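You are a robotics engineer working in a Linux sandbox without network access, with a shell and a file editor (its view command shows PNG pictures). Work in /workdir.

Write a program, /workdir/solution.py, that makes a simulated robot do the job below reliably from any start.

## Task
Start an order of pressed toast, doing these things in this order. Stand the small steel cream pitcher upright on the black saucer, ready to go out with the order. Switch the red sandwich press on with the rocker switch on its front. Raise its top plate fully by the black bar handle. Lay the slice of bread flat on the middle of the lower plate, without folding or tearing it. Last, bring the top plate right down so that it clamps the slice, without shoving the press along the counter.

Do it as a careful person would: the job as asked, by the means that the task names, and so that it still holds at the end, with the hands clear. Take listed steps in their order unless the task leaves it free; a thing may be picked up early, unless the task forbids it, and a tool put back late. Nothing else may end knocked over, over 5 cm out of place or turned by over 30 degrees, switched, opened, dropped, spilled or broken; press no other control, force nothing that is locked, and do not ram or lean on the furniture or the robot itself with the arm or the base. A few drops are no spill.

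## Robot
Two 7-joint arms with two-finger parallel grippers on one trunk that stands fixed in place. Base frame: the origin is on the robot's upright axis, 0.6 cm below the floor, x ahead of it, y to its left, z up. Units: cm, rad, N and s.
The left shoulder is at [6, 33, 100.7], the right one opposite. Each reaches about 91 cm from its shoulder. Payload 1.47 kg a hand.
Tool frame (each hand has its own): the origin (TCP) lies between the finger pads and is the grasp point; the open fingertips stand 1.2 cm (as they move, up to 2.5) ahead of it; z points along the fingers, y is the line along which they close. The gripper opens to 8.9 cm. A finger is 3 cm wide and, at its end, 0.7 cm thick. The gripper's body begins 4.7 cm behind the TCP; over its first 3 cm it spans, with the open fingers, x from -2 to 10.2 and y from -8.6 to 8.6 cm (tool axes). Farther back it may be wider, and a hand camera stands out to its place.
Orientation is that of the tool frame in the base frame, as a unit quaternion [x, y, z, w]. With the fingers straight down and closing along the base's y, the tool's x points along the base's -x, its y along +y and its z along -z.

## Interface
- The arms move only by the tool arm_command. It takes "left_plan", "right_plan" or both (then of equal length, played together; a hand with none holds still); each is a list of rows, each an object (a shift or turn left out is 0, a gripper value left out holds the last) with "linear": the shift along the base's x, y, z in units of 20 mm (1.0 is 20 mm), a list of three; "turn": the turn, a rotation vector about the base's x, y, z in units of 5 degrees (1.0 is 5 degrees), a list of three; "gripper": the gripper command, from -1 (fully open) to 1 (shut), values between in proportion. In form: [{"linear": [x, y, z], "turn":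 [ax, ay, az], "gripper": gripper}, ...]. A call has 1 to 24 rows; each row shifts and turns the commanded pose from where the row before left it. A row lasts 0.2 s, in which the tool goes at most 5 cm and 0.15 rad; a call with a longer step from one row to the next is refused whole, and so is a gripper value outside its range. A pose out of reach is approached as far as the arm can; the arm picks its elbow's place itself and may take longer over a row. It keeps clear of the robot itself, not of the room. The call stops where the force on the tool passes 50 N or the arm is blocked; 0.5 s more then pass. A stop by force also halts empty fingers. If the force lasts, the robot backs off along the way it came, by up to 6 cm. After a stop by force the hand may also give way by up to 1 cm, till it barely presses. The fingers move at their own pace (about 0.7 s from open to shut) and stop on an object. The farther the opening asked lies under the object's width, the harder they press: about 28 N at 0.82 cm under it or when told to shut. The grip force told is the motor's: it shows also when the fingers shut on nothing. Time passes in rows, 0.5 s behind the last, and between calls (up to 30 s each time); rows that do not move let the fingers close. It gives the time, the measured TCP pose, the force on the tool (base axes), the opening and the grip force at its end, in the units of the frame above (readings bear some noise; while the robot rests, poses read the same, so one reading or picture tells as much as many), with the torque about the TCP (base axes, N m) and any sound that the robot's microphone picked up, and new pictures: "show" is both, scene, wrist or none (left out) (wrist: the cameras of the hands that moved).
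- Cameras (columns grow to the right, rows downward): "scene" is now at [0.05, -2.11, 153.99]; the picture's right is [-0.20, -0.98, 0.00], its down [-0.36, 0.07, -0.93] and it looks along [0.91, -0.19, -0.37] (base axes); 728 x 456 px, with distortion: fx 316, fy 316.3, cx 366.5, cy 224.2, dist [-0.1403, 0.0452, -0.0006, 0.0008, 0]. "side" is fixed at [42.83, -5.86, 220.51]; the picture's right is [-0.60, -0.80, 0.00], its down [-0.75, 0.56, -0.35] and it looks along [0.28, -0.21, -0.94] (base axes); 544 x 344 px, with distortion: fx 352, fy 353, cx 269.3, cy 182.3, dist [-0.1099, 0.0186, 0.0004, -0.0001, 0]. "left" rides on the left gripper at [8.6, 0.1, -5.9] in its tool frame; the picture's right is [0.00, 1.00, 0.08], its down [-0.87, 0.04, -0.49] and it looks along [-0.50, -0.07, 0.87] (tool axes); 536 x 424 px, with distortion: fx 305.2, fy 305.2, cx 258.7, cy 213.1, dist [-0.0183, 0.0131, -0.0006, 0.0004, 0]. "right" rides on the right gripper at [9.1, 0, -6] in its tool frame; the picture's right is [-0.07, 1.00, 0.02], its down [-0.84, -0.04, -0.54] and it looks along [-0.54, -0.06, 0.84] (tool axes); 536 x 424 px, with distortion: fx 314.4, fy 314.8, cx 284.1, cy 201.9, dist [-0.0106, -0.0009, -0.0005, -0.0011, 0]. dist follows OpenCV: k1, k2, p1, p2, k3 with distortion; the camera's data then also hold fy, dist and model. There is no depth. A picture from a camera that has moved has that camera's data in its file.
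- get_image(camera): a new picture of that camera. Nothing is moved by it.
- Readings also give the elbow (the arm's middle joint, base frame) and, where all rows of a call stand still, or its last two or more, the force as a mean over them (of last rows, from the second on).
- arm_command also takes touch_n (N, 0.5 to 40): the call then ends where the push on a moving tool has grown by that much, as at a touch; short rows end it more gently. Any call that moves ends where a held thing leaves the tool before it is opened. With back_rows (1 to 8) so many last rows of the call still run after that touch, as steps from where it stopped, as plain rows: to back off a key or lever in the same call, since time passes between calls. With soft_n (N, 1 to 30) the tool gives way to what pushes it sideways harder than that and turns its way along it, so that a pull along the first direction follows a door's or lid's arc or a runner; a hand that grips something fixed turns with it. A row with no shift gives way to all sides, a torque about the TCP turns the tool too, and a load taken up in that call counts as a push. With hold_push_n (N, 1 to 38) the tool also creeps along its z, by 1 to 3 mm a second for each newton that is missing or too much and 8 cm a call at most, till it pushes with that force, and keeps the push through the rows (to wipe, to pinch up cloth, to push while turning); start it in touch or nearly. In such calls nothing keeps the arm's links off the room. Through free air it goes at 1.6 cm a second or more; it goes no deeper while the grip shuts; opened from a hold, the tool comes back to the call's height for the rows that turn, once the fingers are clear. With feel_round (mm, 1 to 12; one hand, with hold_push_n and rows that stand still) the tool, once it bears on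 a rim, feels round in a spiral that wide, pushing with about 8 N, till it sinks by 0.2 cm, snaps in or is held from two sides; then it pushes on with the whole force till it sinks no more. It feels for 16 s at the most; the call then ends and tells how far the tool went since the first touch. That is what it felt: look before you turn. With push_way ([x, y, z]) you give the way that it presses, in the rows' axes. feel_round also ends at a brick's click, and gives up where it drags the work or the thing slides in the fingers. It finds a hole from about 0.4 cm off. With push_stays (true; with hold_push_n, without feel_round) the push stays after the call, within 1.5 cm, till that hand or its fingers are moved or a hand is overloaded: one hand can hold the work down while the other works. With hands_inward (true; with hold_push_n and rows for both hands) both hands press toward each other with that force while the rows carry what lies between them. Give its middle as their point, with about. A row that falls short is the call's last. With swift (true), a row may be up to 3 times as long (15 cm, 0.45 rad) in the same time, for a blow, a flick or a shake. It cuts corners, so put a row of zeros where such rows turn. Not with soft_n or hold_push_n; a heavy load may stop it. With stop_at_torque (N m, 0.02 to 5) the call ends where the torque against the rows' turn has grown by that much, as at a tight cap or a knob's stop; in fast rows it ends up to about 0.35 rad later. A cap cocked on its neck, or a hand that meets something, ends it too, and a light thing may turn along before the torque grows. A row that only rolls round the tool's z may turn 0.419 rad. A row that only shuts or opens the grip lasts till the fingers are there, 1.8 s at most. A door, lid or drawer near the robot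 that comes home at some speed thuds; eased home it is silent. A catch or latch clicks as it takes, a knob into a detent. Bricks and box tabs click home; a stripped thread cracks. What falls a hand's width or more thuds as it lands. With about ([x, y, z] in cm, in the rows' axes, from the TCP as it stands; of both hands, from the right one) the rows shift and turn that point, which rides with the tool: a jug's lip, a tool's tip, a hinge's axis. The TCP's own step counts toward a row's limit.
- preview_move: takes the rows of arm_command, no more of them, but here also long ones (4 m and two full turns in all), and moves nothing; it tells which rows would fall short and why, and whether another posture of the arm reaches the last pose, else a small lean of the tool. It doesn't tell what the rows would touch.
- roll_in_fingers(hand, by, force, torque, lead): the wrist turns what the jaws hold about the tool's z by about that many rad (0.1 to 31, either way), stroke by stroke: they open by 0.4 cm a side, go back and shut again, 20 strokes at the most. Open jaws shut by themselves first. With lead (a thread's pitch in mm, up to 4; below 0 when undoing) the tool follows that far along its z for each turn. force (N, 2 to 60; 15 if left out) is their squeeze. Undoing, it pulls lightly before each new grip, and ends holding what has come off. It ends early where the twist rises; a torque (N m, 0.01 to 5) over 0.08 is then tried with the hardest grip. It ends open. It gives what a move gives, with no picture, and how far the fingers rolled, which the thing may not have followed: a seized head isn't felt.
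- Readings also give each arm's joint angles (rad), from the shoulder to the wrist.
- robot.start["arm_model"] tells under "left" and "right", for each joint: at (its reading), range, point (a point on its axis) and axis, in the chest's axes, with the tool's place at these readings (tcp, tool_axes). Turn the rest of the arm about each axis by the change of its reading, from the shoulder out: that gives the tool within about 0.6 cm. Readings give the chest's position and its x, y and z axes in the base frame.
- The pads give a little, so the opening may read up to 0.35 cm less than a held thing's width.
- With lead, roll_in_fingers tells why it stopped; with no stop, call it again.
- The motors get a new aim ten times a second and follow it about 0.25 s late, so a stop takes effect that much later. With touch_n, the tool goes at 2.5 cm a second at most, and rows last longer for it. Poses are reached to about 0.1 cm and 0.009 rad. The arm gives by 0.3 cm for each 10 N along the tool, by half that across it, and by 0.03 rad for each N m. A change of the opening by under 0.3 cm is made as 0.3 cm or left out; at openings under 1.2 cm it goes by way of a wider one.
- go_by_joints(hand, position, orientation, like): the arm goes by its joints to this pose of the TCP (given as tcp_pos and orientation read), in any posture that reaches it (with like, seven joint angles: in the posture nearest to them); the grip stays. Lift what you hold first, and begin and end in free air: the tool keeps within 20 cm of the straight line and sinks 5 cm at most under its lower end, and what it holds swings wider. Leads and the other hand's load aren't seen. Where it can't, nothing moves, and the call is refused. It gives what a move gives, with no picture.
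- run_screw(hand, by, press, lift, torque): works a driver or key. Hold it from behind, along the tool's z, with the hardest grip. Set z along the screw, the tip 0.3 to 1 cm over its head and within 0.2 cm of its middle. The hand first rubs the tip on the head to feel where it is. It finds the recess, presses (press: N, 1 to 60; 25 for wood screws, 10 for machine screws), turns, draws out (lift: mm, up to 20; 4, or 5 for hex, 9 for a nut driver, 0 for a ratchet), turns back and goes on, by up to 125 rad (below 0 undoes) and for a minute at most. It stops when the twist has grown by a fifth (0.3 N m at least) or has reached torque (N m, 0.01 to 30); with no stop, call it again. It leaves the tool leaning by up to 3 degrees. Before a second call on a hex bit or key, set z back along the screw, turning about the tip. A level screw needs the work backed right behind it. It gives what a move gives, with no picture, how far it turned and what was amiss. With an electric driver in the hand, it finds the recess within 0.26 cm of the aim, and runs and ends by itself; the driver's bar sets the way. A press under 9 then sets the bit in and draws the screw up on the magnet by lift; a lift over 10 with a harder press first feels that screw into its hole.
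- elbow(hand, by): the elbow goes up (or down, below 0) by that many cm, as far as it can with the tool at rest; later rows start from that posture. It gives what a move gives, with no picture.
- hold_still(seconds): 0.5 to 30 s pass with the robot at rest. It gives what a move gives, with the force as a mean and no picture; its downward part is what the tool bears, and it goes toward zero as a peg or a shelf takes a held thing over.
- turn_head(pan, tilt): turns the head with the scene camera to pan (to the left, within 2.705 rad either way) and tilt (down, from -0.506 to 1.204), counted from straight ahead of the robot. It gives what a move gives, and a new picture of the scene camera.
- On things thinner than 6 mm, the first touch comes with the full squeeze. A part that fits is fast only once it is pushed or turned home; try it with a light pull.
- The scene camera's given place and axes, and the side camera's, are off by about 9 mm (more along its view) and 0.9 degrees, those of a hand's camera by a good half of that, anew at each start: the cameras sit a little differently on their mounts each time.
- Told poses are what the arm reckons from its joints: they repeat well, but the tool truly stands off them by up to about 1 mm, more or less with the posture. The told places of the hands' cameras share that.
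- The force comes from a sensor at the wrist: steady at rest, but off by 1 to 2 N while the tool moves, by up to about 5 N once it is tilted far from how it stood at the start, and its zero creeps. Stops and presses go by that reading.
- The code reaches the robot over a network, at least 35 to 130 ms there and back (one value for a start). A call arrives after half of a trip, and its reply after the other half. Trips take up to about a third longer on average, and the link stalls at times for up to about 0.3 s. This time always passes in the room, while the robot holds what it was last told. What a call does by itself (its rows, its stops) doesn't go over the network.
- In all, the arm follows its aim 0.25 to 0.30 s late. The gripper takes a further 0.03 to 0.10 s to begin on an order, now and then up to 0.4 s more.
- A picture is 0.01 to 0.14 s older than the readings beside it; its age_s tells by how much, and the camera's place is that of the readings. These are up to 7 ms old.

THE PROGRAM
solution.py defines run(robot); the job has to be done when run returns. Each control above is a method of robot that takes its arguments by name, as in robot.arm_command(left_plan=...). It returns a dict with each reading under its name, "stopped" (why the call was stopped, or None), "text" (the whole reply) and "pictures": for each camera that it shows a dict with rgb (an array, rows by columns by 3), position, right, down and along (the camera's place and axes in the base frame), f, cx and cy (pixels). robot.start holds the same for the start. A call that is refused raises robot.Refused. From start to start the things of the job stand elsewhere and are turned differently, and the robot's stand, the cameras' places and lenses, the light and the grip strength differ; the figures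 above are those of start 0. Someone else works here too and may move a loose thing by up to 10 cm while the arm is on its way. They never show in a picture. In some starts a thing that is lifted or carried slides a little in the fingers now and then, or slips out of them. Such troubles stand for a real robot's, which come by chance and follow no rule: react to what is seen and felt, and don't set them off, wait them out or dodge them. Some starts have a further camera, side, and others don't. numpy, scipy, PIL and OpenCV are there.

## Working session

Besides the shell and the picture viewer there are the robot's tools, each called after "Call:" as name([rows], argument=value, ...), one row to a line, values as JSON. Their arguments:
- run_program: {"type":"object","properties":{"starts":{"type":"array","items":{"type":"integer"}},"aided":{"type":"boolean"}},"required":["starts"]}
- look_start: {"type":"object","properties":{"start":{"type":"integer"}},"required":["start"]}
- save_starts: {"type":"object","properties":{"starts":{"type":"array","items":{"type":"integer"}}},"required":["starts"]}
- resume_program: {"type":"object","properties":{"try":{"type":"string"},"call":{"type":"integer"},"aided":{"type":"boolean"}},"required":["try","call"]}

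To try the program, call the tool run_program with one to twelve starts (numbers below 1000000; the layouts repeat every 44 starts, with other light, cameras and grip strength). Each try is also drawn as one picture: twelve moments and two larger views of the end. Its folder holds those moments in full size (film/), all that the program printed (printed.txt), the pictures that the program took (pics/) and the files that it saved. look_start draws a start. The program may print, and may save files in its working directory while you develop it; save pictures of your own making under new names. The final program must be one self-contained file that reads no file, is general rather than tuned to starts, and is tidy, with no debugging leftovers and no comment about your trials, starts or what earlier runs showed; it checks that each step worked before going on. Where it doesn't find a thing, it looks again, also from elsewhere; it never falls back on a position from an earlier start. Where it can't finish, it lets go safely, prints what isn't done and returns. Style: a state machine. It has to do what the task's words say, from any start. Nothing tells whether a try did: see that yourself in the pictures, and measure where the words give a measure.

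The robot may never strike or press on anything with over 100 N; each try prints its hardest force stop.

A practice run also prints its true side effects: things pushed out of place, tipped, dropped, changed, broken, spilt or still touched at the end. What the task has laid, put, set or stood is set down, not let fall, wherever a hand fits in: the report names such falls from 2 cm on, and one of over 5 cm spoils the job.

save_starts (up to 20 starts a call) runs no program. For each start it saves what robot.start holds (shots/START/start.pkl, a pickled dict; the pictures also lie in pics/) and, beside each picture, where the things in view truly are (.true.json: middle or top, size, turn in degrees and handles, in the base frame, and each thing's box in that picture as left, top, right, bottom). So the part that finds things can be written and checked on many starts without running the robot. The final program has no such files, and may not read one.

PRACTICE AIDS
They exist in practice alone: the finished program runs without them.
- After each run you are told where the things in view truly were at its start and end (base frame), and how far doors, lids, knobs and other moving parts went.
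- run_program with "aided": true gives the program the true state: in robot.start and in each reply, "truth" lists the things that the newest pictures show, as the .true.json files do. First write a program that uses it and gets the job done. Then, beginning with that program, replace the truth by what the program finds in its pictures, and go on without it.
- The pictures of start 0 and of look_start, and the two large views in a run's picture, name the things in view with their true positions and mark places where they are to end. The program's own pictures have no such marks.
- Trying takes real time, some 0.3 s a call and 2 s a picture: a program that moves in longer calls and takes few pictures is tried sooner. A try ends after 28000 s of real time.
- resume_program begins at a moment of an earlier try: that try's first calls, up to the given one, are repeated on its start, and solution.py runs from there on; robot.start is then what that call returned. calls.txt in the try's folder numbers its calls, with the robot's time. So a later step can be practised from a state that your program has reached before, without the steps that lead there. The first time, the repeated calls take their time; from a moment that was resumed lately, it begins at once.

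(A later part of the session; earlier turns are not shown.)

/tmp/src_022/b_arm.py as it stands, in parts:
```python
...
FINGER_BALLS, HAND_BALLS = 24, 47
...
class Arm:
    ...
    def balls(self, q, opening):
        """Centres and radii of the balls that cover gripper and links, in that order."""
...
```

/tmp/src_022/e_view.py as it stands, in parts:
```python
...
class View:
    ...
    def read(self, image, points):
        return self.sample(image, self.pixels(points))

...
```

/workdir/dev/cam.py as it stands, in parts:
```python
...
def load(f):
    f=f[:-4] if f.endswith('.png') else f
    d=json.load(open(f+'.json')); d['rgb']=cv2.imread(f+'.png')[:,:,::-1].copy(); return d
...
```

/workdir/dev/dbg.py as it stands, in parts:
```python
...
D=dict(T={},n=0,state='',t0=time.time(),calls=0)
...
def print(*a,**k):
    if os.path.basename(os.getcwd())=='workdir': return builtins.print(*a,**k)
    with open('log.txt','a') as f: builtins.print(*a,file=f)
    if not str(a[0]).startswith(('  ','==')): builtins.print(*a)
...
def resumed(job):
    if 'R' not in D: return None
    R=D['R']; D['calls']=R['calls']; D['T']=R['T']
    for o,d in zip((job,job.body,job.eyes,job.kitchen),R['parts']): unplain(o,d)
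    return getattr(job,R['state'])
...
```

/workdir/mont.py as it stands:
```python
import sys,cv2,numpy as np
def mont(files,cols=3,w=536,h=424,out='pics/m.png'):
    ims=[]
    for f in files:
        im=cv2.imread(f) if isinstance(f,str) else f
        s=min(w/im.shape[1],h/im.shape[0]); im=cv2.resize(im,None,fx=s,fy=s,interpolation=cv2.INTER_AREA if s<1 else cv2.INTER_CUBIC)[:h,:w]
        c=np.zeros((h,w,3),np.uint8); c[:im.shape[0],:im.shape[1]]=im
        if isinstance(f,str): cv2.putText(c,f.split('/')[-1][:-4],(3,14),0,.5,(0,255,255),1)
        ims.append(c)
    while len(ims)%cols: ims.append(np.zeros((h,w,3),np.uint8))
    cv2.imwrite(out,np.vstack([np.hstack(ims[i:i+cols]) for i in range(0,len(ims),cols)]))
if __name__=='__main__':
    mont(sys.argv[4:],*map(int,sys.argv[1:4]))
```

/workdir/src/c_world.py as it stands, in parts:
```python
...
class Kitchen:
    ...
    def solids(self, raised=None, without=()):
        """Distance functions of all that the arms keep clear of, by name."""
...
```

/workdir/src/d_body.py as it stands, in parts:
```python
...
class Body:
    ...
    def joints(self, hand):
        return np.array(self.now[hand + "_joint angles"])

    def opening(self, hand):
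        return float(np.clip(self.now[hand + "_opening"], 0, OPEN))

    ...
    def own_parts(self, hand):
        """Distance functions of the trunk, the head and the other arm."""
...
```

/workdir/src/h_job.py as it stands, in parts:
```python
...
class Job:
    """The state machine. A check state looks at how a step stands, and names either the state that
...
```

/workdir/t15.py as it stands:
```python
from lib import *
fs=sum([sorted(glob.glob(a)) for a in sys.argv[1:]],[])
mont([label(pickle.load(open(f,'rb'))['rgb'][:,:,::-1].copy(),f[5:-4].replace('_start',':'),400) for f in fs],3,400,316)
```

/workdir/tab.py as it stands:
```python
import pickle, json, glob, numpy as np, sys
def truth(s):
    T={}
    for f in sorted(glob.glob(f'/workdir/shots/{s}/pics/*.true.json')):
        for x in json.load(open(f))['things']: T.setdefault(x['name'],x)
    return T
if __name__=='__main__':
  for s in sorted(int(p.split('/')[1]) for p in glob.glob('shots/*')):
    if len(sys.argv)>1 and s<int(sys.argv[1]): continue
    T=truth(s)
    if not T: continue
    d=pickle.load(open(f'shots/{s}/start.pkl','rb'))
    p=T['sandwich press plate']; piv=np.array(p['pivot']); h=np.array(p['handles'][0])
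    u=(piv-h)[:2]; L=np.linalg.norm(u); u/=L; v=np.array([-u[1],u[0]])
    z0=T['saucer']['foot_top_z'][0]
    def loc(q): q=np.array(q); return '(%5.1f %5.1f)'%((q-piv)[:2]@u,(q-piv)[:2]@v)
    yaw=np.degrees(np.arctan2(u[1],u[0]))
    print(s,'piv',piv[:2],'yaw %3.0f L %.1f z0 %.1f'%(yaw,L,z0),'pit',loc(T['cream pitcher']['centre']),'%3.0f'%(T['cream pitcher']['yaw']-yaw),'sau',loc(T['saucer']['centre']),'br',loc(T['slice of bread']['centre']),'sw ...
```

Call:
run_program(starts=[94,104,20,21,22,23,24,25,26,27], aided=true)

```text
start 94: the program ran to its end; ended at 320 s after 179 calls; force stops 0; side effects: none; picture: runs/038_start94/film.png
truly, at the start (base frame, cm): cream pitcher middle [57.0, 18.0, 95.2], turned 91.0 degrees; saucer middle [45.0, 35.7, 91.8], turned -95.0 degrees; sandwich press switch middle [42.3, -20.5, 93.7], turned to -7.0 degrees (shut -7.0, open 7.0); sandwich press plate middle [52.5, -8.4, 100.1], turned to -0.0 degrees (shut 0.0, open 100.0); slice of bread middle [39.3, 16.9, 91.4]; sugar pourer middle [29.1, -55.3, 140.9], turned -150.0 degrees; sugar pourer middle [20.2, -55.8, 140.9], turned -169.0 degrees; oat ring knob middle [64.8, -30.7, 117.2], turned to 0.0 degrees (shut 0.0, open 300.0); bowl middle [49.4, -38.1, 93.1], turned -138.0 degrees; sugar pourer middle [11.7, -56.5, 140.9], turned 149.0 degrees; berry bin lid middle [13.0, -64.3, 117.2], turned to -0.0 degrees (shut 0.0, open 85.0); corn flake knob middle [66.2, -50.7, 117.2], turned to 0.0 degrees (shut 0.0, open 300.0); sugar pourer lid middle [11.7, -56.4, 147.0], turned to -0.0 degrees (shut 0.0, open 100.0); soup kettle heat dial middle [61.7, 18.9, 95.9], turned to 210.0 degrees (shut 210.0, open 0.0); sugar pourer middle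 [2.6, -57.2, 140.9], turned 179.0 degrees; sugar pourer middle [12.4, -65.9, 140.9], turned -175.0 degrees
truly, at the end (base frame, cm): cream pitcher middle [45.2, 37.1, 96.1], turned 83.0 degrees; saucer middle [45.0, 35.7, 91.8], turned -94.0 degrees; sandwich press plate middle [52.6, -7.2, 100.5], turned to 1.7 degrees (shut 0.0, open 100.0); slice of bread middle [52.6, -7.3, 97.3]; oatmeal box middle [76.5, 2.7, 156.0], turned -86.0 degrees; oatmeal box middle [75.7, 13.2, 156.0], turned -86.0 degrees; rice puffs box middle [75.0, 23.6, 156.0], turned -86.0 degrees; rice puffs box middle [74.2, 34.1, 156.0], turned -86.0 degrees; oat ring hopper lid middle [76.3, -29.9, 152.5], turned 94.0 degrees
truly, parts that move: sandwich press switch turns from -7 (shut) to 7 (open) degrees: -7 at the start, -7 to 7 on the way, 7 at the end; sandwich press plate turns from 0 (shut) to 100 (open) degrees: -0 at the start, -0 to 100 on the way, 1.7 at the end; oat ring knob turns from 0 (shut) to 300 (open) degrees: 0 at the start, 0 to 0 on the way, 0 at the end; berry bin lid turns from 0 (shut) to 85 (open) degrees: -0 at the start, -0 to -0 on the way, -0 at the end; corn flake knob turns from 0 (shut) to 300 (open) degrees: 0 at the start, 0 to 0 on the way, 0 at the end; sugar pourer lid turns from 0 (shut) to 100 (open) degrees: -0 at the start, -0 to -0 on the way, -0 at the end; soup kettle heat dial turns from 210 (shut) to 0 (open) degrees: 210 at the start, 210 to 210 on the way, 210 at the end; soup drawer slides from 0 (shut) to 340 (open) mm: 0 at the start, 0 to 0 on the way, 0 at the end
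Done: the pitcher is on the saucer, and the press is on and shut on the slice.

start 104: the program ran to its end; ended at 309 s after 159 calls; force stops 0; side effects: none; picture: runs/038_start104/film.png
truly, at the start (base frame, cm): cream pitcher middle [78.1, 15.0, 96.7], turned 87.0 degrees; saucer middle [62.7, 33.1, 93.3], turned 48.0 degrees; sandwich press switch middle [63.2, -25.0, 95.0], turned to -7.0 degrees (shut -7.0, open 7.0); sandwich press plate middle [70.6, -11.0, 101.5], turned to -0.0 degrees (shut 0.0, open 100.0); slice of bread middle [64.6, 14.5, 92.9]; sugar pourer middle [34.5, -64.9, 142.3], turned 151.0 degrees; sugar pourer middle [43.0, -63.8, 142.3], turned -166.0 degrees; berry jam portion middle [38.0, -70.7, 112.1], turned 174.0 degrees; sugar pourer middle [51.8, -63.0, 142.3], turned -148.0 degrees; berry bin lid middle [36.1, -72.6, 118.7], turned to -0.0 degrees (shut 0.0, open 85.0); batter cup middle [57.6, 50.6, 97.7], turned -80.0 degrees; grape jelly portion middle [47.1, -69.9, 112.1], turned -170.0 degrees; grape bin lid middle [47.3, -71.6, 120.8], turned to 16.1 degrees (shut 0.0, open 85.0); orange marmalade portion middle [24.8, -72.5, 112.1], turned -172.0 degrees; orange bin lid middle [25.0, -74.0, 120.0], turned to 9.8 degrees (shut 0.0, open 85.0); sugar pourer lid middle [51.8, -62.9, 148.3], turned to -0.0 degrees (shut 0.0, open 100.0)
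truly, at the end (base frame, cm): cream pitcher middle [63.0, 34.3, 97.6], turned 86.0 degrees; saucer middle [62.7, 33.1, 93.3], turned 48.0 degrees; sandwich press switch middle [62.4, -25.3, 94.9], turned to 7.0 degrees (shut -7.0, open 7.0); sandwich press plate middle [69.9, -11.2, 101.9], turned to 1.8 degrees (shut 0.0, open 100.0); slice of bread middle [70.0, -11.5, 98.7]; bran flakes box middle [90.8, 49.1, 157.4], turned -83.0 degrees
truly, parts that move: sandwich press switch turns from -7 (shut) to 7 (open) degrees: -7 at the start, -7 to 7 on the way, 7 at the end; sandwich press plate turns from 0 (shut) to 100 (open) degrees: -0 at the start, -0 to 100 on the way, 1.8 at the end; berry bin lid turns from 0 (shut) to 85 (open) degrees: -0 at the start, -0 to -0 on the way, -0 at the end; grape bin lid turns from 0 (shut) to 85 (open) degrees: 16.1 at the start, 16.1 to 16.1 on the way, 16.1 at the end; orange bin lid turns from 0 (shut) to 85 (open) degrees: 9.8 at the start, 9.8 to 9.8 on the way, 9.8 at the end; sugar pourer lid turns from 0 (shut) to 100 (open) degrees: -0 at the start, -0 to -0 on the way, -0 at the end; oat ring knob turns from 0 (shut) to 300 (open) degrees: 0 at the start, 0 to 0 on the way, 0 at the end; soup drawer slides from 0 (shut) to 340 (open) mm: 0 at the start, 0 to 0 on the way, 0 at the end
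Done: the pitcher is on the saucer, and the press is on and shut on the slice.

start 20: the program ran to its end; ended at 424 s after 257 calls; force stops 0; side effects: none; picture: runs/038_start20/film.png
truly, at the start (base frame, cm): cream pitcher middle [85.5, 7.8, 96.0], turned 75.0 degrees; saucer middle [75.3, 26.9, 92.6], turned -93.0 degrees; sandwich press switch middle [61.1, -23.5, 94.3], turned to -7.0 degrees (shut -7.0, open 7.0); sandwich press plate middle [75.1, -16.3, 100.9], turned to -0.0 degrees (shut 0.0, open 100.0); slice of bread middle [67.1, 8.7, 92.2]; sugar pourer middle [29.5, -59.1, 141.5], turned 140.0 degrees; sugar pourer middle [38.0, -59.7, 141.5], turned -177.0 degrees; sugar pourer middle [20.4, -58.4, 141.5], turned 170.0 degrees; berry bin lid middle [29.6, -67.0, 118.1], turned to -0.0 degrees (shut 0.0, open 85.0); sugar pourer middle [46.9, -60.6, 141.5], turned -159.0 degrees; sugar pourer lid middle [29.5, -59.1, 147.5], turned to -0.0 degrees (shut 0.0, open 100.0); grape bin lid middle [40.8, -67.9, 118.1], turned to -0.0 degrees (shut 0.0, open 85.0); sugar pourer lid middle [38.0, -59.6, 147.5], turned to -0.0 degrees (shut 0.0, open 100.0); sugar pourer middle [12.0, -57.6, 141.5], turned 172.0 degrees; sugar pourer lid middle [20.4, -58.3, 147.5], turned to -0.0 degrees (shut 0.0, open 100.0); sugar pourer lid middle [46.9, -60.5, 147.5], turned to -0.0 degrees (shut 0.0, open 100.0)
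truly, at the end (base frame, cm): cream pitcher middle [75.8, 28.4, 96.9], turned 75.0 degrees; saucer middle [75.3, 26.9, 92.6], turned -93.0 degrees; sandwich press switch middle [61.2, -22.4, 94.3], turned to 7.0 degrees (shut -7.0, open 7.0); sandwich press plate middle [73.8, -12.8, 101.3], turned to 1.8 degrees (shut 0.0, open 100.0); slice of bread middle [73.9, -12.8, 98.0]; sugar pourer middle [46.9, -60.6, 141.5], turned -159.0 degrees; sugar pourer lid middle [46.9, -60.5, 147.5], turned to -0.0 degrees (shut 0.0, open 100.0); sugar pourer middle [38.0, -59.7, 141.5], turned -177.0 degrees; oat ring knob middle [85.8, -41.6, 118.0], turned to 0.0 degrees (shut 0.0, open 300.0); sugar pourer lid middle [38.0, -59.6, 147.5], turned to -0.0 degrees (shut 0.0, open 100.0); sugar pourer middle [46.3, -69.7, 141.5], turned 163.0 degrees; sugar pourer middle [29.5, -59.1, 141.5], turned 140.0 degrees; grape bin lid middle [40.8, -67.9, 118.1], turned to -0.0 degrees (shut 0.0, open 85.0); sugar pourer lid middle [46.3, -69.6, 147.5], turned to -0.0 degrees (shut 0.0, open 100.0); corn flake knob middle [84.3, -61.5, 118.0], turned to 0.0 degrees (shut 0.0, open 300.0); sugar pourer middle [37.6, -69.2, 141.5], turned -176.0 degrees
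truly, parts that move: sandwich press switch turns from -7 (shut) to 7 (open) degrees: -7 at the start, -7 to 7 on the way, 7 at the end; sandwich press plate turns from 0 (shut) to 100 (open) degrees: -0 at the start, -0 to 100 on the way, 1.8 at the end; berry bin lid turns from 0 (shut) to 85 (open) degrees: -0 at the start, -0 to -0 on the way, -0 at the end; sugar pourer lid turns from 0 (shut) to 100 (open) degrees: -0 at the start, -0 to -0 on the way, -0 at the end; grape bin lid turns from 0 (shut) to 85 (open) degrees: -0 at the start, -0 to -0 on the way, -0 at the end; sugar pourer lid turns from 0 (shut) to 100 (open) degrees: -0 at the start, -0 to -0 on the way, -0 at the end; sugar pourer lid turns from 0 (shut) to 100 (open) degrees: -0 at the start, -0 to -0 on the way, -0 at the end; sugar pourer lid turns from 0 (shut) to 100 (open) degrees: -0 at the start, -0 to -0 on the way, -0 at the end
Done: the pitcher is on the saucer, and the press is on and shut on the slice.

start 21: the program ran to its end; ended at 284 s after 156 calls; force stops 0; side effects: none; picture: runs/038_start21/film.png
truly, at the start (base frame, cm): cream pitcher middle [77.4, 19.7, 95.6], turned 106.0 degrees; saucer middle [60.2, 38.8, 92.2], turned 178.0 degrees; sandwich press switch middle [59.7, -19.1, 93.9], turned to -7.0 degrees (shut -7.0, open 7.0); sandwich press plate middle [70.2, -7.3, 100.4], turned to -0.0 degrees (shut 0.0, open 100.0); slice of bread middle [61.2, 17.1, 91.7]; bowl middle [62.0, -39.2, 93.5], turned 152.0 degrees; batter cup middle [58.4, 54.6, 96.6], turned 176.0 degrees
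truly, at the end (base frame, cm): cream pitcher middle [66.7, 41.3, 96.5], turned 107.0 degrees; saucer middle [67.0, 39.7, 92.2], turned -179.0 degrees; sandwich press switch middle [59.7, -19.1, 93.8], turned to 7.0 degrees (shut -7.0, open 7.0); sandwich press plate middle [70.3, -7.2, 100.8], turned to 1.9 degrees (shut 0.0, open 100.0); slice of bread middle [70.8, -7.2, 97.5]; second sandwich press plate top [70.8, -7.2, 96.9], turned -86.0 degrees
truly, parts that move: sandwich press switch turns from -7 (shut) to 7 (open) degrees: -7 at the start, -7 to 7 on the way, 7 at the end; sandwich press plate turns from 0 (shut) to 100 (open) degrees: -0 at the start, -0 to 100 on the way, 1.9 at the end; soup kettle heat dial turns from 210 (shut) to 0 (open) degrees: 210 at the start, 210 to 210 on the way, 210 at the end; soup drawer slides from 0 (shut) to 340 (open) mm: 0 at the start, 0 to 0 on the way, 0 at the end; waffle drawer slides from 0 (shut) to 340 (open) mm: 0 at the start, 0 to 0 on the way, 0 at the end; waffle baker lid turns from 0 (shut) to 100 (open) degrees: -0 at the start, -0 to -0 on the way, -0 at the end; oat ring knob turns from 0 (shut) to 300 (open) degrees: 0 at the start, 0 to 0 on the way, 0 at the end; cereal drawer slides from 0 (shut) to 340 (open) mm: 40.5 at the start, 40.5 to 40.5 on the way, 40.5 at the end
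Done: the pitcher is on the saucer, and the press is on and shut on the slice.

start 22: the program ran to its end; ended at 21 s after 11 calls; force stops 0; side effects: none; picture: runs/038_start22/film.png
truly, at the start (base frame, cm): cream pitcher middle [58.0, -58.6, 96.7], turned 40.0 degrees; saucer middle [62.6, -29.4, 93.3], turned 125.0 degrees; sandwich press plate middle [34.7, -69.7, 101.5], turned to -0.0 degrees (shut 0.0, open 100.0); slice of bread middle [49.6, -46.9, 92.9]
truly, at the end (base frame, cm): cream pitcher middle [58.0, -58.6, 96.7], turned 40.0 degrees; saucer middle [62.6, -29.4, 93.3], turned 125.0 degrees; sandwich press switch middle [18.8, -69.2, 95.0], turned to -7.0 degrees (shut -7.0, open 7.0); sandwich press plate middle [34.7, -69.7, 101.5], turned to -0.0 degrees (shut 0.0, open 100.0); slice of bread middle [49.6, -46.9, 92.9]
truly, parts that move: sandwich press plate turns from 0 (shut) to 100 (open) degrees: -0 at the start, -0 to -0 on the way, -0 at the end; sandwich press switch turns from -7 (shut) to 7 (open) degrees: -7 at the start, -7 to -7 on the way, -7 at the end
survey: the arm has no clear way to a rest
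survey: the arm has no clear way to a rest
survey: the arm has no clear way to a rest
survey: the arm has no clear way to a rest

start 23: the program ran to its end; ended at 283 s after 150 calls; force stops 0; side effects: none; picture: runs/038_start23/film.png
truly, at the start (base frame, cm): cream pitcher middle [52.0, 56.1, 95.3], turned 117.0 degrees; saucer middle [23.2, 57.6, 91.9], turned -36.0 degrees; sandwich press switch middle [63.3, 17.1, 93.6], turned to -7.0 degrees (shut -7.0, open 7.0); sandwich press plate middle [61.7, 32.8, 100.1], turned to -0.0 degrees (shut 0.0, open 100.0); slice of bread middle [38.7, 44.9, 91.5]; sugar pourer middle [49.1, -44.5, 141.5], turned -142.0 degrees; butter bin lid middle [51.3, -53.3, 117.4], turned to -0.0 degrees (shut 0.0, open 85.0); front pressure plate middle [39.5, -52.8, 142.1], slid to -0.0 (shut 0.0, open 2.5); sugar pourer middle [55.5, -39.0, 141.5], turned -144.0 degrees; orange bin lid middle [59.7, -45.8, 117.4], turned to -0.0 degrees (shut 0.0, open 85.0); empty napkin dispenser middle [42.8, -56.4, 142.2], turned -137.0 degrees; sugar pourer lid middle [49.0, -44.4, 148.1], turned to -0.0 degrees (shut 0.0, open 100.0); front pressure plate middle [30.5, -60.7, 142.1], slid to -0.0 (shut 0.0, open 2.5); whipped butter portion middle [54.0, -56.3, 110.7], turned -134.0 degrees; sugar pourer middle [55.4, -51.7, 141.5], turned -135.0 degrees; sugar pourer middle [62.3, -32.9, 141.5], turned -174.0 degrees
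truly, at the end (base frame, cm): cream pitcher middle [22.8, 59.1, 96.2], turned 112.0 degrees; saucer middle [23.2, 57.6, 91.9], turned -36.0 degrees; sandwich press switch middle [63.3, 17.1, 93.6], turned to 7.0 degrees (shut -7.0, open 7.0); sandwich press plate middle [61.8, 32.9, 100.5], turned to 1.6 degrees (shut 0.0, open 100.0); slice of bread middle [61.7, 32.8, 97.3]; second sandwich press plate top [62.1, 33.3, 96.7], turned -38.0 degrees; whipped butter portion middle [54.0, -56.3, 110.7], turned -134.0 degrees; orange marmalade portion middle [62.4, -48.8, 110.7], turned -136.0 degrees; butter bin lid middle [51.3, -53.3, 117.4], turned to -0.0 degrees (shut 0.0, open 85.0); orange bin lid middle [59.7, -45.8, 117.4], turned to -0.0 degrees (shut 0.0, open 85.0); berry jam portion middle [70.7, -41.3, 110.7], turned -139.0 degrees; berry bin lid middle [68.0, -38.3, 117.4], turned to -0.0 degrees (shut 0.0, open 85.0)
truly, parts that move: sandwich press switch turns from -7 (shut) to 7 (open) degrees: -7 at the start, -7 to 7 on the way, 7 at the end; sandwich press plate turns from 0 (shut) to 100 (open) degrees: -0 at the start, -0 to 100 on the way, 1.6 at the end; butter bin lid turns from 0 (shut) to 85 (open) degrees: -0 at the start, -0 to -0 on the way, -0 at the end; front pressure plate slides from 0 (shut) to 25 (open) mm: -0 at the start, -0 to -0 on the way, -0 at the end; orange bin lid turns from 0 (shut) to 85 (open) degrees: -0 at the start, -0 to -0 on the way, -0 at the end; sugar pourer lid turns from 0 (shut) to 100 (open) degrees: -0 at the start, -0 to -0 on the way, -0 at the end; berry bin lid turns from 0 (shut) to 85 (open) degrees: -0 at the start, -0 to -0 on the way, -0 at the end; grape bin lid turns from 0 (shut) to 85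 (open) degrees: 15.5 at the start, 15.5 to 15.5 on the way, 15.5 at the end
check_raised: the arm has no clear way back
check_raised: the arm has no clear way back
check_lowered: the arm has no clear way back
Done: the pitcher is on the saucer, and the press is on and shut on the slice.

start 24: the program ran to its end; ended at 277 s after 150 calls; force stops 0; side effects: none; picture: runs/038_start24/film.png
truly, at the start (base frame, cm): cream pitcher middle [72.2, -41.4, 96.7], turned 49.0 degrees; saucer middle [79.0, -18.4, 93.3], turned 49.0 degrees; sandwich press switch middle [33.8, -57.4, 95.0], turned to -7.0 degrees (shut -7.0, open 7.0); sandwich press plate middle [49.1, -53.4, 101.5], turned to -0.0 degrees (shut 0.0, open 100.0); slice of bread middle [55.8, -27.9, 92.9]; sandwich press middle [51.1, -54.5, 95.6], turned -119.0 degrees; bowl middle [23.1, -64.8, 94.6], turned 132.0 degrees
truly, at the end (base frame, cm): cream pitcher middle [80.1, -17.2, 97.6], turned 53.0 degrees; saucer middle [79.0, -18.4, 93.3], turned 49.0 degrees; sandwich press switch middle [33.8, -57.4, 95.0], turned to 7.0 degrees (shut -7.0, open 7.0); sandwich press plate middle [49.2, -53.4, 102.0], turned to 1.8 degrees (shut 0.0, open 100.0); slice of bread middle [49.1, -53.4, 98.7]
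truly, parts that move: sandwich press switch turns from -7 (shut) to 7 (open) degrees: -7 at the start, -7 to 7 on the way, 7 at the end; sandwich press plate turns from 0 (shut) to 100 (open) degrees: -0 at the start, -0 to 100 on the way, 1.8 at the end; soup drawer slides from 0 (shut) to 340 (open) mm: 0 at the start, 0 to 0 on the way, 0 at the end; soup kettle heat dial turns from 210 (shut) to 0 (open) degrees: 210 at the start, 210 to 210 on the way, 210 at the end; waffle drawer slides from 0 (shut) to 340 (open) mm: 40.2 at the start, 40.2 to 40.2 on the way, 40.2 at the end; oat ring knob turns from 0 (shut) to 300 (open) degrees: 0 at the start, 0 to 0 on the way, 0 at the end; grape bin lid turns from 0 (shut) to 85 (open) degrees: -0 at the start, -0 to -0 on the way, -0 at the end; cereal drawer slides from 0 (shut) to 340 (open) mm: 0 at the start, 0 to 0 on the way, 0 at the end
Done: the pitcher is on the saucer, and the press is on and shut on the slice.

start 25: the program ran to its end; ended at 284 s after 159 calls; force stops 0; side effects: none; picture: runs/038_start25/film.png
truly, at the start (base frame, cm): cream pitcher middle [79.2, 10.9, 96.7], turned 97.0 degrees; saucer middle [64.2, 29.0, 93.3], turned 125.0 degrees; sandwich press switch middle [58.5, -25.8, 95.0], turned to -7.0 degrees (shut -7.0, open 7.0); sandwich press plate middle [70.6, -15.6, 101.5], turned to -0.0 degrees (shut 0.0, open 100.0); slice of bread middle [64.1, 9.4, 92.9]; sugar pourer middle [38.1, -66.1, 142.2], turned -171.0 degrees; sugar pourer middle [29.5, -66.4, 142.2], turned 146.0 degrees; sugar pourer middle [20.4, -66.6, 142.2], turned 176.0 degrees; sugar pourer middle [47.0, -66.0, 142.2], turned -153.0 degrees; bowl middle [60.5, -41.0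, 94.6], turned 131.0 degrees; berry bin lid middle [30.5, -74.3, 118.8], turned to -0.0 degrees (shut 0.0, open 85.0); sugar pourer lid middle [29.6, -66.3, 148.1], turned to -0.0 degrees (shut 0.0, open 100.0); grape bin lid middle [41.7, -74.0, 118.8], turned to -0.0 degrees (shut 0.0, open 85.0); batter cup middle [65.0, 44.5, 97.8], turned -107.0 degrees; sugar pourer middle [12.0, -66.7, 142.2], turned 178.0 degrees; sugar pourer lid middle [20.4, -66.5, 148.1], turned to -0.0 degrees (shut 0.0, open 100.0)
truly, at the end (base frame, cm): cream pitcher middle [64.2, 30.7, 97.6], turned 97.0 degrees; saucer middle [64.2, 29.0, 93.3], turned 125.0 degrees; sandwich press switch middle [58.5, -25.8, 95.0], turned to 7.0 degrees (shut -7.0, open 7.0); sandwich press plate middle [70.7, -15.6, 102.0], turned to 1.8 degrees (shut 0.0, open 100.0); slice of bread middle [71.0, -16.0, 98.7]
truly, parts that move: sandwich press switch turns from -7 (shut) to 7 (open) degrees: -7 at the start, -7 to 7 on the way, 7 at the end; sandwich press plate turns from 0 (shut) to 100 (open) degrees: -0 at the start, -0 to 100 on the way, 1.8 at the end; berry bin lid turns from 0 (shut) to 85 (open) degrees: -0 at the start, -0 to -0 on the way, -0 at the end; sugar pourer lid turns from 0 (shut) to 100 (open) degrees: -0 at the start, -0 to -0 on the way, -0 at the end; grape bin lid turns from 0 (shut) to 85 (open) degrees: -0 at the start, -0 to -0 on the way, -0 at the end; sugar pourer lid turns from 0 (shut) to 100 (open) degrees: -0 at the start, -0 to -0 on the way, -0 at the end; orange bin lid turns from 0 (shut) to 85 (open) degrees: -0 at the start, -0 to -0 on the way, -0 at the end; soup kettle heat dial turns from 210 (shut) to 0 (open) degrees: 210 at the start,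 210 to 210 on the way, 210 at the end
Done: the pitcher is on the saucer, and the press is on and shut on the slice.

start 26: the program ran to its end; ended at 268 s after 143 calls; force stops 0; side effects: none; picture: runs/038_start26/film.png
truly, at the start (base frame, cm): cream pitcher middle [78.0, 9.1, 94.9], turned 97.0 degrees; saucer middle [65.3, 27.9, 91.5], turned -96.0 degrees; sandwich press switch middle [60.3, -30.4, 93.2], turned to -7.0 degrees (shut -7.0, open 7.0); sandwich press plate middle [69.0, -17.1, 99.7], turned to -0.0 degrees (shut 0.0, open 100.0); slice of bread middle [59.7, 6.6, 91.1]; sugar pourer middle [30.5, -71.6, 140.7], turned 145.0 degrees; sugar pourer middle [39.1, -71.4, 140.7], turned -172.0 degrees; batter cup middle [71.1, 47.7, 95.9], turned -143.0 degrees; sugar pourer middle [21.4, -71.7, 140.7], turned 175.0 degrees; bowl middle [61.7, -46.7, 92.8], turned 150.0 degrees; sugar pourer middle [48.0, -71.5, 140.7], turned -154.0 degrees
truly, at the end (base frame, cm): cream pitcher middle [65.3, 29.1, 95.8], turned 99.0 degrees; saucer middle [65.3, 27.9, 91.5], turned -96.0 degrees; sandwich press plate middle [69.1, -17.1, 100.1], turned to 1.7 degrees (shut 0.0, open 100.0); slice of bread middle [68.7, -17.3, 96.9]; batter cup middle [71.1, 47.7, 95.9], turned -143.0 degrees
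truly, parts that move: sandwich press switch turns from -7 (shut) to 7 (open) degrees: -7 at the start, -7 to 7 on the way, 7 at the end; sandwich press plate turns from 0 (shut) to 100 (open) degrees: -0 at the start, -0 to 100 on the way, 1.7 at the end; soup drawer slides from 0 (shut) to 340 (open) mm: 0 at the start, 0 to 0 on the way, 0 at the end; soup kettle heat dial turns from 210 (shut) to 0 (open) degrees: 210 at the start, 210 to 210 on the way, 210 at the end; waffle drawer slides from 0 (shut) to 340 (open) mm: 64.5 at the start, 64.5 to 64.5 on the way, 64.5 at the end; oat ring knob turns from 0 (shut) to 300 (open) degrees: 0 at the start, 0 to 0 on the way, 0 at the end; corn flake knob turns from 0 (shut) to 300 (open) degrees: 0 at the start, 0 to 0 on the way, 0 at the end; sugar pourer lid turns from 0 (shut) to 100 (open) degrees: -0 at the start, -0 to -0 on the way, -0 at the end
Done: the pitcher is on the saucer, and the press is on and shut on the slice.

start 27: the program ran to its end; ended at 318 s after 187 calls; force stops 0; side effects: none; picture: runs/038_start27/film.png
truly, at the start (base frame, cm): cream pitcher middle [80.1, 5.5, 95.5], turned 97.0 degrees; saucer middle [70.2, 25.6, 92.1], turned 150.0 degrees; sandwich press switch middle [56.6, -26.0, 94.0], turned to -7.0 degrees (shut -7.0, open 7.0); sandwich press plate middle [69.8, -17.4, 100.4], turned to -0.0 degrees (shut 0.0, open 100.0); slice of bread middle [59.8, 8.1, 91.7]; grape bin lid middle [34.3, -70.4, 117.6], turned to -0.0 degrees (shut 0.0, open 85.0); grape jelly portion middle [32.5, -69.0, 111.0], turned 176.0 degrees; berry bin lid middle [23.1, -69.6, 117.6], turned to -0.0 degrees (shut 0.0, open 85.0); bowl middle [55.4, -44.9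, 93.4], turned 160.0 degrees; grape jelly portion middle [35.7, -74.9, 111.0], turned 169.0 degrees
truly, at the end (base frame, cm): cream pitcher middle [69.9, 27.2, 96.4], turned 98.0 degrees; saucer middle [70.2, 25.6, 92.1], turned 150.0 degrees; sandwich press switch middle [57.4, -25.2, 93.8], turned to 7.0 degrees (shut -7.0, open 7.0); sandwich press plate middle [70.3, -15.8, 100.8], turned to 1.7 degrees (shut 0.0, open 100.0); slice of bread middle [69.8, -15.9, 97.5]; oat ring knob middle [79.1, -43.8, 117.6], turned to 0.0 degrees (shut 0.0, open 300.0); sugar pourer middle [40.3, -63.0, 141.0], turned -158.0 degrees; corn flake knob middle [77.7, -63.7, 117.6], turned to 0.0 degrees (shut 0.0, open 300.0); bowl middle [55.4, -44.9, 93.4], turned 160.0 degrees; oat ring hopper lid middle [90.7, -44.6, 152.8], turned 86.0 degrees; grape bin lid middle [34.3, -70.4, 117.6], turned to -0.0 degrees (shut 0.0, open 85.0); batter cup middle [72.7, 48.7, 96.6], turned -121.0 degrees; sandwich press middle [72.5, -16.1, 94.4], turned -98.0 degrees
truly, parts that move: sandwich press switch turns from -7 (shut) to 7 (open) degrees: -7 at the start, -7 to 7 on the way, 7 at the end; sandwich press plate turns from 0 (shut) to 100 (open) degrees: -0 at the start, -0 to 100 on the way, 1.7 at the end; grape bin lid turns from 0 (shut) to 85 (open) degrees: -0 at the start, -0 to -0 on the way, -0 at the end; berry bin lid turns from 0 (shut) to 85 (open) degrees: -0 at the start, -0 to -0 on the way, -0 at the end; oat ring knob turns from 0 (shut) to 300 (open) degrees: 0 at the start, 0 to 0 on the way, 0 at the end; corn flake knob turns from 0 (shut) to 300 (open) degrees: 0 at the start, 0 to 0 on the way, 0 at the end; soup kettle heat dial turns from 210 (shut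) to 0 (open) degrees: 210 at the start, 210 to 210 on the way, 210 at the end; soup drawer slides from 0 (shut) to 340 (open) mm: 41 at the start, 41 to 41 on the way, 41 at the end
Done: the pitcher is on the saucer, and the press is on and shut on the slice.
```

```bash
cd /workdir && export OMP_NUM_THREADS=1 OPENBLAS_NUM_THREADS=1; cut -c1-170 runs/038_start22/log.txt | head -40; python3 t15.py 'runs/038_start22/v0[123]*'
```

```text
== survey call 0 t 0.0 real 0
   found press <[ 51.49 -64.66  90.89] 44.7> 0.27  err [ 7.09 15.14 -1.36] 90.6
   found counter <[  44.75 -108.06   90.89] 42.8> 0.11  
   found press <[ 44.3  -80.1   94.12] -45.7> 0.46  err [-0.1  -0.3   1.87] 0.2
   found counter <[  8.82 -66.55  94.12] -46.8> 0.79  
   found kettle <[ 84.18 -59.68  94.12] 83.2> 0.00  
   found bowl <[-17.32 -95.24  94.12] 0.0> 0.00  
   no route left [ 0.03 -0.19 -0.18  1.73  0.    0.87  0.  ]
   no route left [-0.61 -0.06 -0.06  1.46  0.    1.24  0.  ]
   no route left [-0.39  0.03  0.1   1.42  0.    0.9   0.  ]
   no route left [-0.3  -0.08  0.31  1.42  0.    1.87  0.  ]
   no route left [ 0.33  0.03 -0.21  1.44  0.    0.89  0.  ]
   no route left [-0.21  0.06 -0.28  1.49  0.    0.62  0.  ]
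survey: the arm has no clear way to a rest
== survey call 2 t 2.2 real 6
   found press <[ 51.51 -64.66  90.88] 44.6> 0.27  err [ 7.11 15.14 -1.37] 90.6
   found counter <[  22.19 -118.92   90.88] 52.2> 0.11  
   found press <[ 44.34 -80.14  94.1 ] -45.8> 0.47  err [-0.06 -0.34  1.85] 0.2
   found counter <[  8.5  -66.91  94.1 ] -46.8> 0.79  
   found kettle <[ 84.24 -59.68  94.1 ] 84.2> 0.00  
   found bowl <[-17.28 -95.26  94.1 ] 0.0> 0.00  
   no route left [ 0.03 -0.19 -0.18  1.73  0.    0.87  0.  ]
   no route left [-0.61 -0.06 -0.06  1.46  0.    1.24  0.  ]
   no route left [-0.39  0.03  0.1   1.42  0.    0.9   0.  ]
   no route left [-0.3  -0.08  0.31  1.42  0.    1.87  0.  ]
   no route left [ 0.33  0.03 -0.21  1.44  0.    0.89  0.  ]
   no route left [-0.21  0.06 -0.28  1.49  0.    0.62  0.  ]
survey: the arm has no clear way to a rest
== survey call 5 t 8.3 real 17
   found press <[ 51.64 -64.81  90.68] 44.8> 0.27  err [ 7.24 14.99 -1.57] 90.7
   found counter <[   8.58 -106.4    90.68] 28.5> 0.05  
   found press <[ 44.34 -80.19  94.07] -45.8> 0.47  err [-0.06 -0.39  1.82] 0.1
   found counter <[  8.49 -66.93  94.07] -46.8> 0.80  
   found kettle <[ 84.31 -59.66  94.07] 84.2> 0.00  
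   found bowl <[-17.29 -95.28  94.07] 0.0> 0.00  
   no route left [ 0.03 -0.19 -0.18  1.73  0.    0.87  0.  ]
   no route left [-0.61 -0.06 -0.06  1.46  0.    1.24  0.  ]
   no route left [-0.39  0.03  0.1   1.42  0.    0.9   0.  ]
   no route left [-0.3  -0.08  0.31  1.42  0.    1.87  0.  ]
   no route left [ 0.33  0.03 -0.21  1.44  0.    0.89  0.  ]
```

View /workdir/runs/038_start22/film.png

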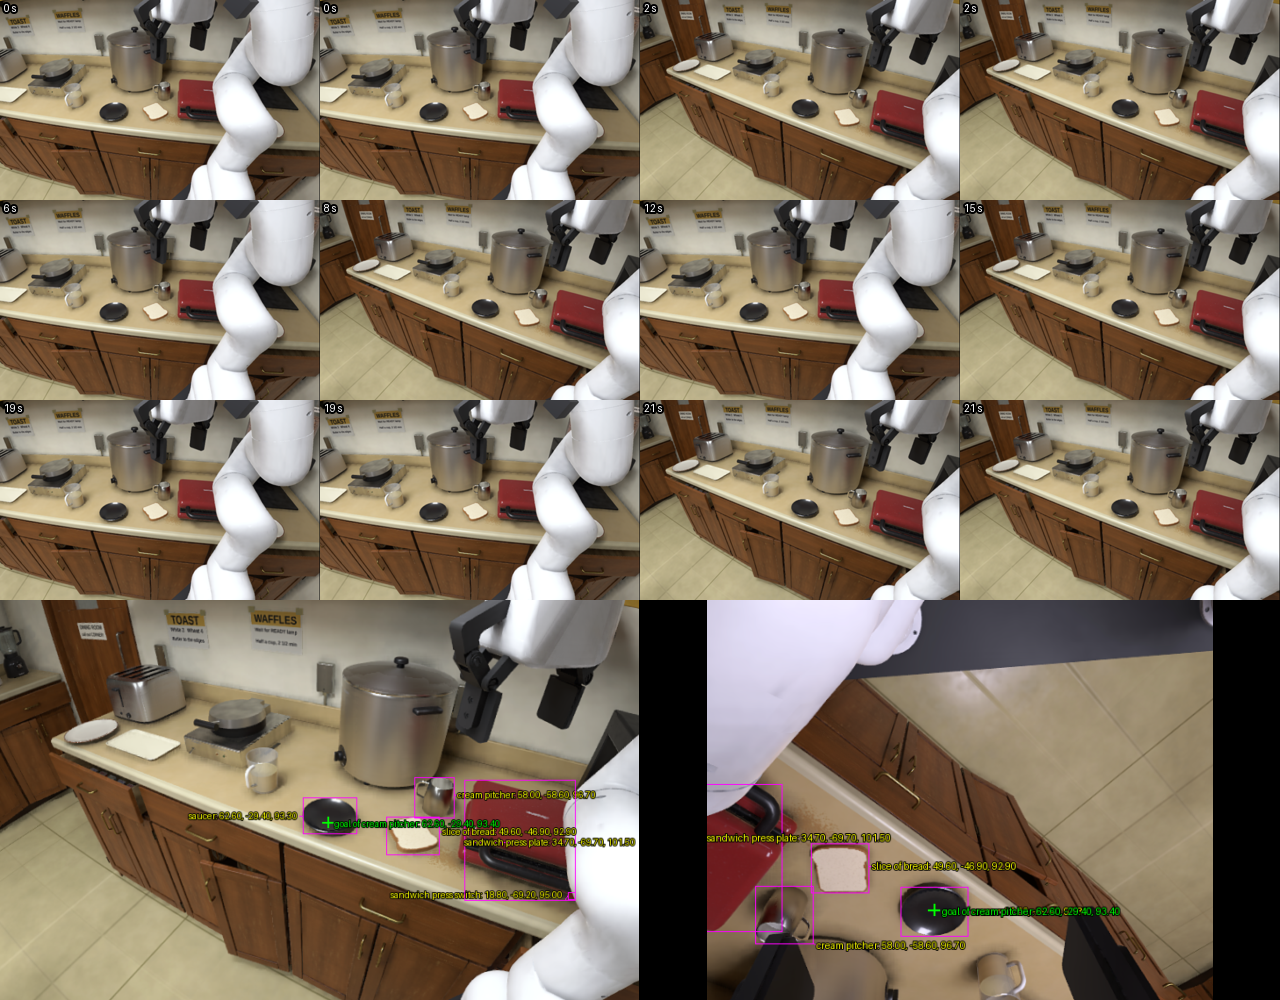

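```bash
cd /workdir && export OMP_NUM_THREADS=1 OPENBLAS_NUM_THREADS=1; cat fake.py; cat > t23.py <<'E'
from lib import *
exec(open('/workdir/dev/dbg.py').read())
def jobat(f):
    R=pickle.load(open(f,'rb'))
    class Rb: start=R['start']; Refused=KeyError
    j=Job(Rb); D['R']=R; resumed(j); return j
def gaps(j,hand,q,op=None,n=4):
    b=j.body; c,r=b.arms[hand].balls(q[None],b.opening(hand) if op is None else op); r=r+1.0*(np.arange(len(r))>=HAND_BALLS+2)
    g={k:(s(c)-r)[0] for k,s in {**j.kitchen.solids(),**b.own_parts(hand)}.items()}
    return [(k,round(float(g[k].min()),1),int(g[k].argmin())) for k in sorted(g,key=lambda k:g[k].min())[:n]]
if __name__=='__main__':
    j=jobat('runs/038_start22/s002.pkl'); print(gaps(j,'left',j.body.joints('left')),gaps(j,'right',j.body.joints('right')))
E
python3 t23.py; grep -n -B8 -A3 'no clear way' runs/038_start23/log.txt | cut -c1-170
```

```text
"""A kinematic stand-in for the robot, to dry-run programs."""
from lib import *
class Fake:
    class Refused(Exception): pass
    def __init__(s,n):
        s.start=start(n); s.start['truth']=list(truth(n).values()); s.now=dict(s.start); s.calls=0
        s.A={h:Arm(s.start['arm_model'][h],np.array(s.start['chest position'])) for h in HANDS}
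    def set(s,h,q):
        p,R=s.A[h].pose(q); s.now.update({h+'_joint angles':q[0].tolist(),h+'_tcp_pos':p[0].tolist(),h+'_orientation':Rotation.from_matrix(R[0]).as_quat().tolist()})
    def go_by_joints(s,hand,position,orientation,like): s.calls+=1; s.set(hand,np.array([like])); return dict(s.now)
    def arm_command(s,**k):
        if "touch_n" in k and k["touch_n"]<5: k={n:v[:len(v)//2] for n,v in k.items() if "plan" in n}
        s.calls+=1
        for h in HANDS:
            if h+'_plan' not in k: continue
            q=np.array([s.now[h+'_joint angles']]); p,R=s.A[h].pose(q)
            for r in k[h+'_plan']:
                p=p+2*np.array(r['linear']); R=Rotation.from_rotvec(np.radians(r['turn'])*5).as_matrix()@R; q,e=s.A[h].follow(q,p,R)
                if 'gripper' in r: s.now[h+'_opening']=(1-r['gripper'])/2*OPEN
            s.set(h,q)
        return dict(s.now)
    def get_image(s,camera): return dict(s.now)
    def hold_still(s,seconds): return dict(s.now)
    def turn_head(s,pan,tilt): return dict(s.now)
if __name__=='__main__':
    import os; os.makedirs('/tmp/f',exist_ok=True); os.chdir('/tmp/f')
    exec(compile(open('/workdir/solution.py').read(),'/workdir/solution.py','exec')); f=Fake(int(sys.argv[1])); run(f); print(f.calls,'calls')
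[('back table', 1.1, 47), ('mast', 7.5, 51), ('head', 11.5, 54), ('other hand', 31.1, 51)] [('drawers', 12.7, 47), ('head', 15.4, 46), ('mast', 20.4, 47), ('wall cupboards', 20.5, 56)]
47-   chose left 3.02 [(30, 20, -45)] [ 1.16  1.45 -1.46  0.69  0.2   1.89  2.45]
48-   lamp 4.0886116 0.0
49-   stopped: stopped in row 10 (left hand): TOUCH [array([-0.1, -0.4, -0.3])]
50-   pushed 0.3 [-3.28 -0.02 -0.7 ] [ 0.81 -0.06 -0.01]
51-    heard: click 59
52-   lamp 197.7073 0.0
53-== check_raised call 61 t 112.6 real 175
54-   POSTURE 24 24 [ 0.54 -0.93 -0.12  1.5   0.02  1.31 -0.02] [ 0.97 -0.13  0.07  0.06 -0.9  -0.32  0.51]
55:check_raised: the arm has no clear way back
56-== check_raised call 65 t 120.3 real 187
57-   plate 1.00 0.61 [0.61]
58-   chose left 0.17 [(0, 70)] [-0.48 -0.45  0.8   1.88 -0.33  1.22  1.12]
--
61-   headroom 4.8 overreach -20.3
62-== raise_plate call 71 t 128.7 real 200
63-   chose left 2.89 (0, 20, 25, 90, 0, 0.5) [-0.93 -0.4   1.69  2.18 -0.89  1.24  0.54]
64-   arc 0.0 60.0 59.1 [-0.53  0.85 -2.  ] [0. 0. 0.]
65-   arc 60.0 92.0 90.8 [ 0.32 -2.03  3.3 ] [-0.   -0.13  0.11]
66-   arc 92.0 98.0 96.7 [ 1.57 -3.97  5.3 ] [0. 0. 0.]
67-== check_raised call 85 t 157.9 real 246
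68-   POSTURE 16 16 [ 0.54 -0.93 -0.12  1.5   0.02  1.31 -0.02] [ 0.97 -0.13  0.07  0.06 -0.9  -0.32  0.51]
69:check_raised: the arm has no clear way back
70-== check_raised call 88 t 163.4 real 253
71-   plate 0.00 0.90 [0.1  0.75]
72-   chose left 0.17 [(0, 70)] [-0.48 -0.45  0.8   1.88 -0.33  1.23  1.12]
--
97-   found slice <[61.93 32.98 96.73] -37.0> 1.00 [5.85 5.47] err [0.23 0.18 0.05] 0.9
98-== lower_plate call 132 t 245.9 real 660
99-   chose left 2.82 (0, 20, 25, 90, 0, 0.5) [ 0.87  0.35 -1.08  1.34 -0.62  0.88 -0.49]
100-   arc 100.0 92.0 92.2 [ 2.59 -2.04  4.4 ] [0. 0. 0.]
101-   arc 92.0 60.0 60.7 [ 1.5   3.94 -3.9 ] [0.02 0.26 0.11]
102-   arc 60.0 1.3 1.6 [0.33 0.39 0.2 ] [0. 0. 0.]
103-== check_lowered call 145 t 275.5 real 715
104-   POSTURE 16 16 [ 0.54 -0.93 -0.12  1.5   0.02  1.31 -0.02] [ 0.97 -0.13  0.07  0.06 -0.9  -0.32  0.51]
105:check_lowered: the arm has no clear way back
106-== check_lowered call 148 t 281.1 real 721
107-   plate 0.96 0.46 [0.46]
108-Done: the pitcher is on the saucer, and the press is on and shut on the slice.
```

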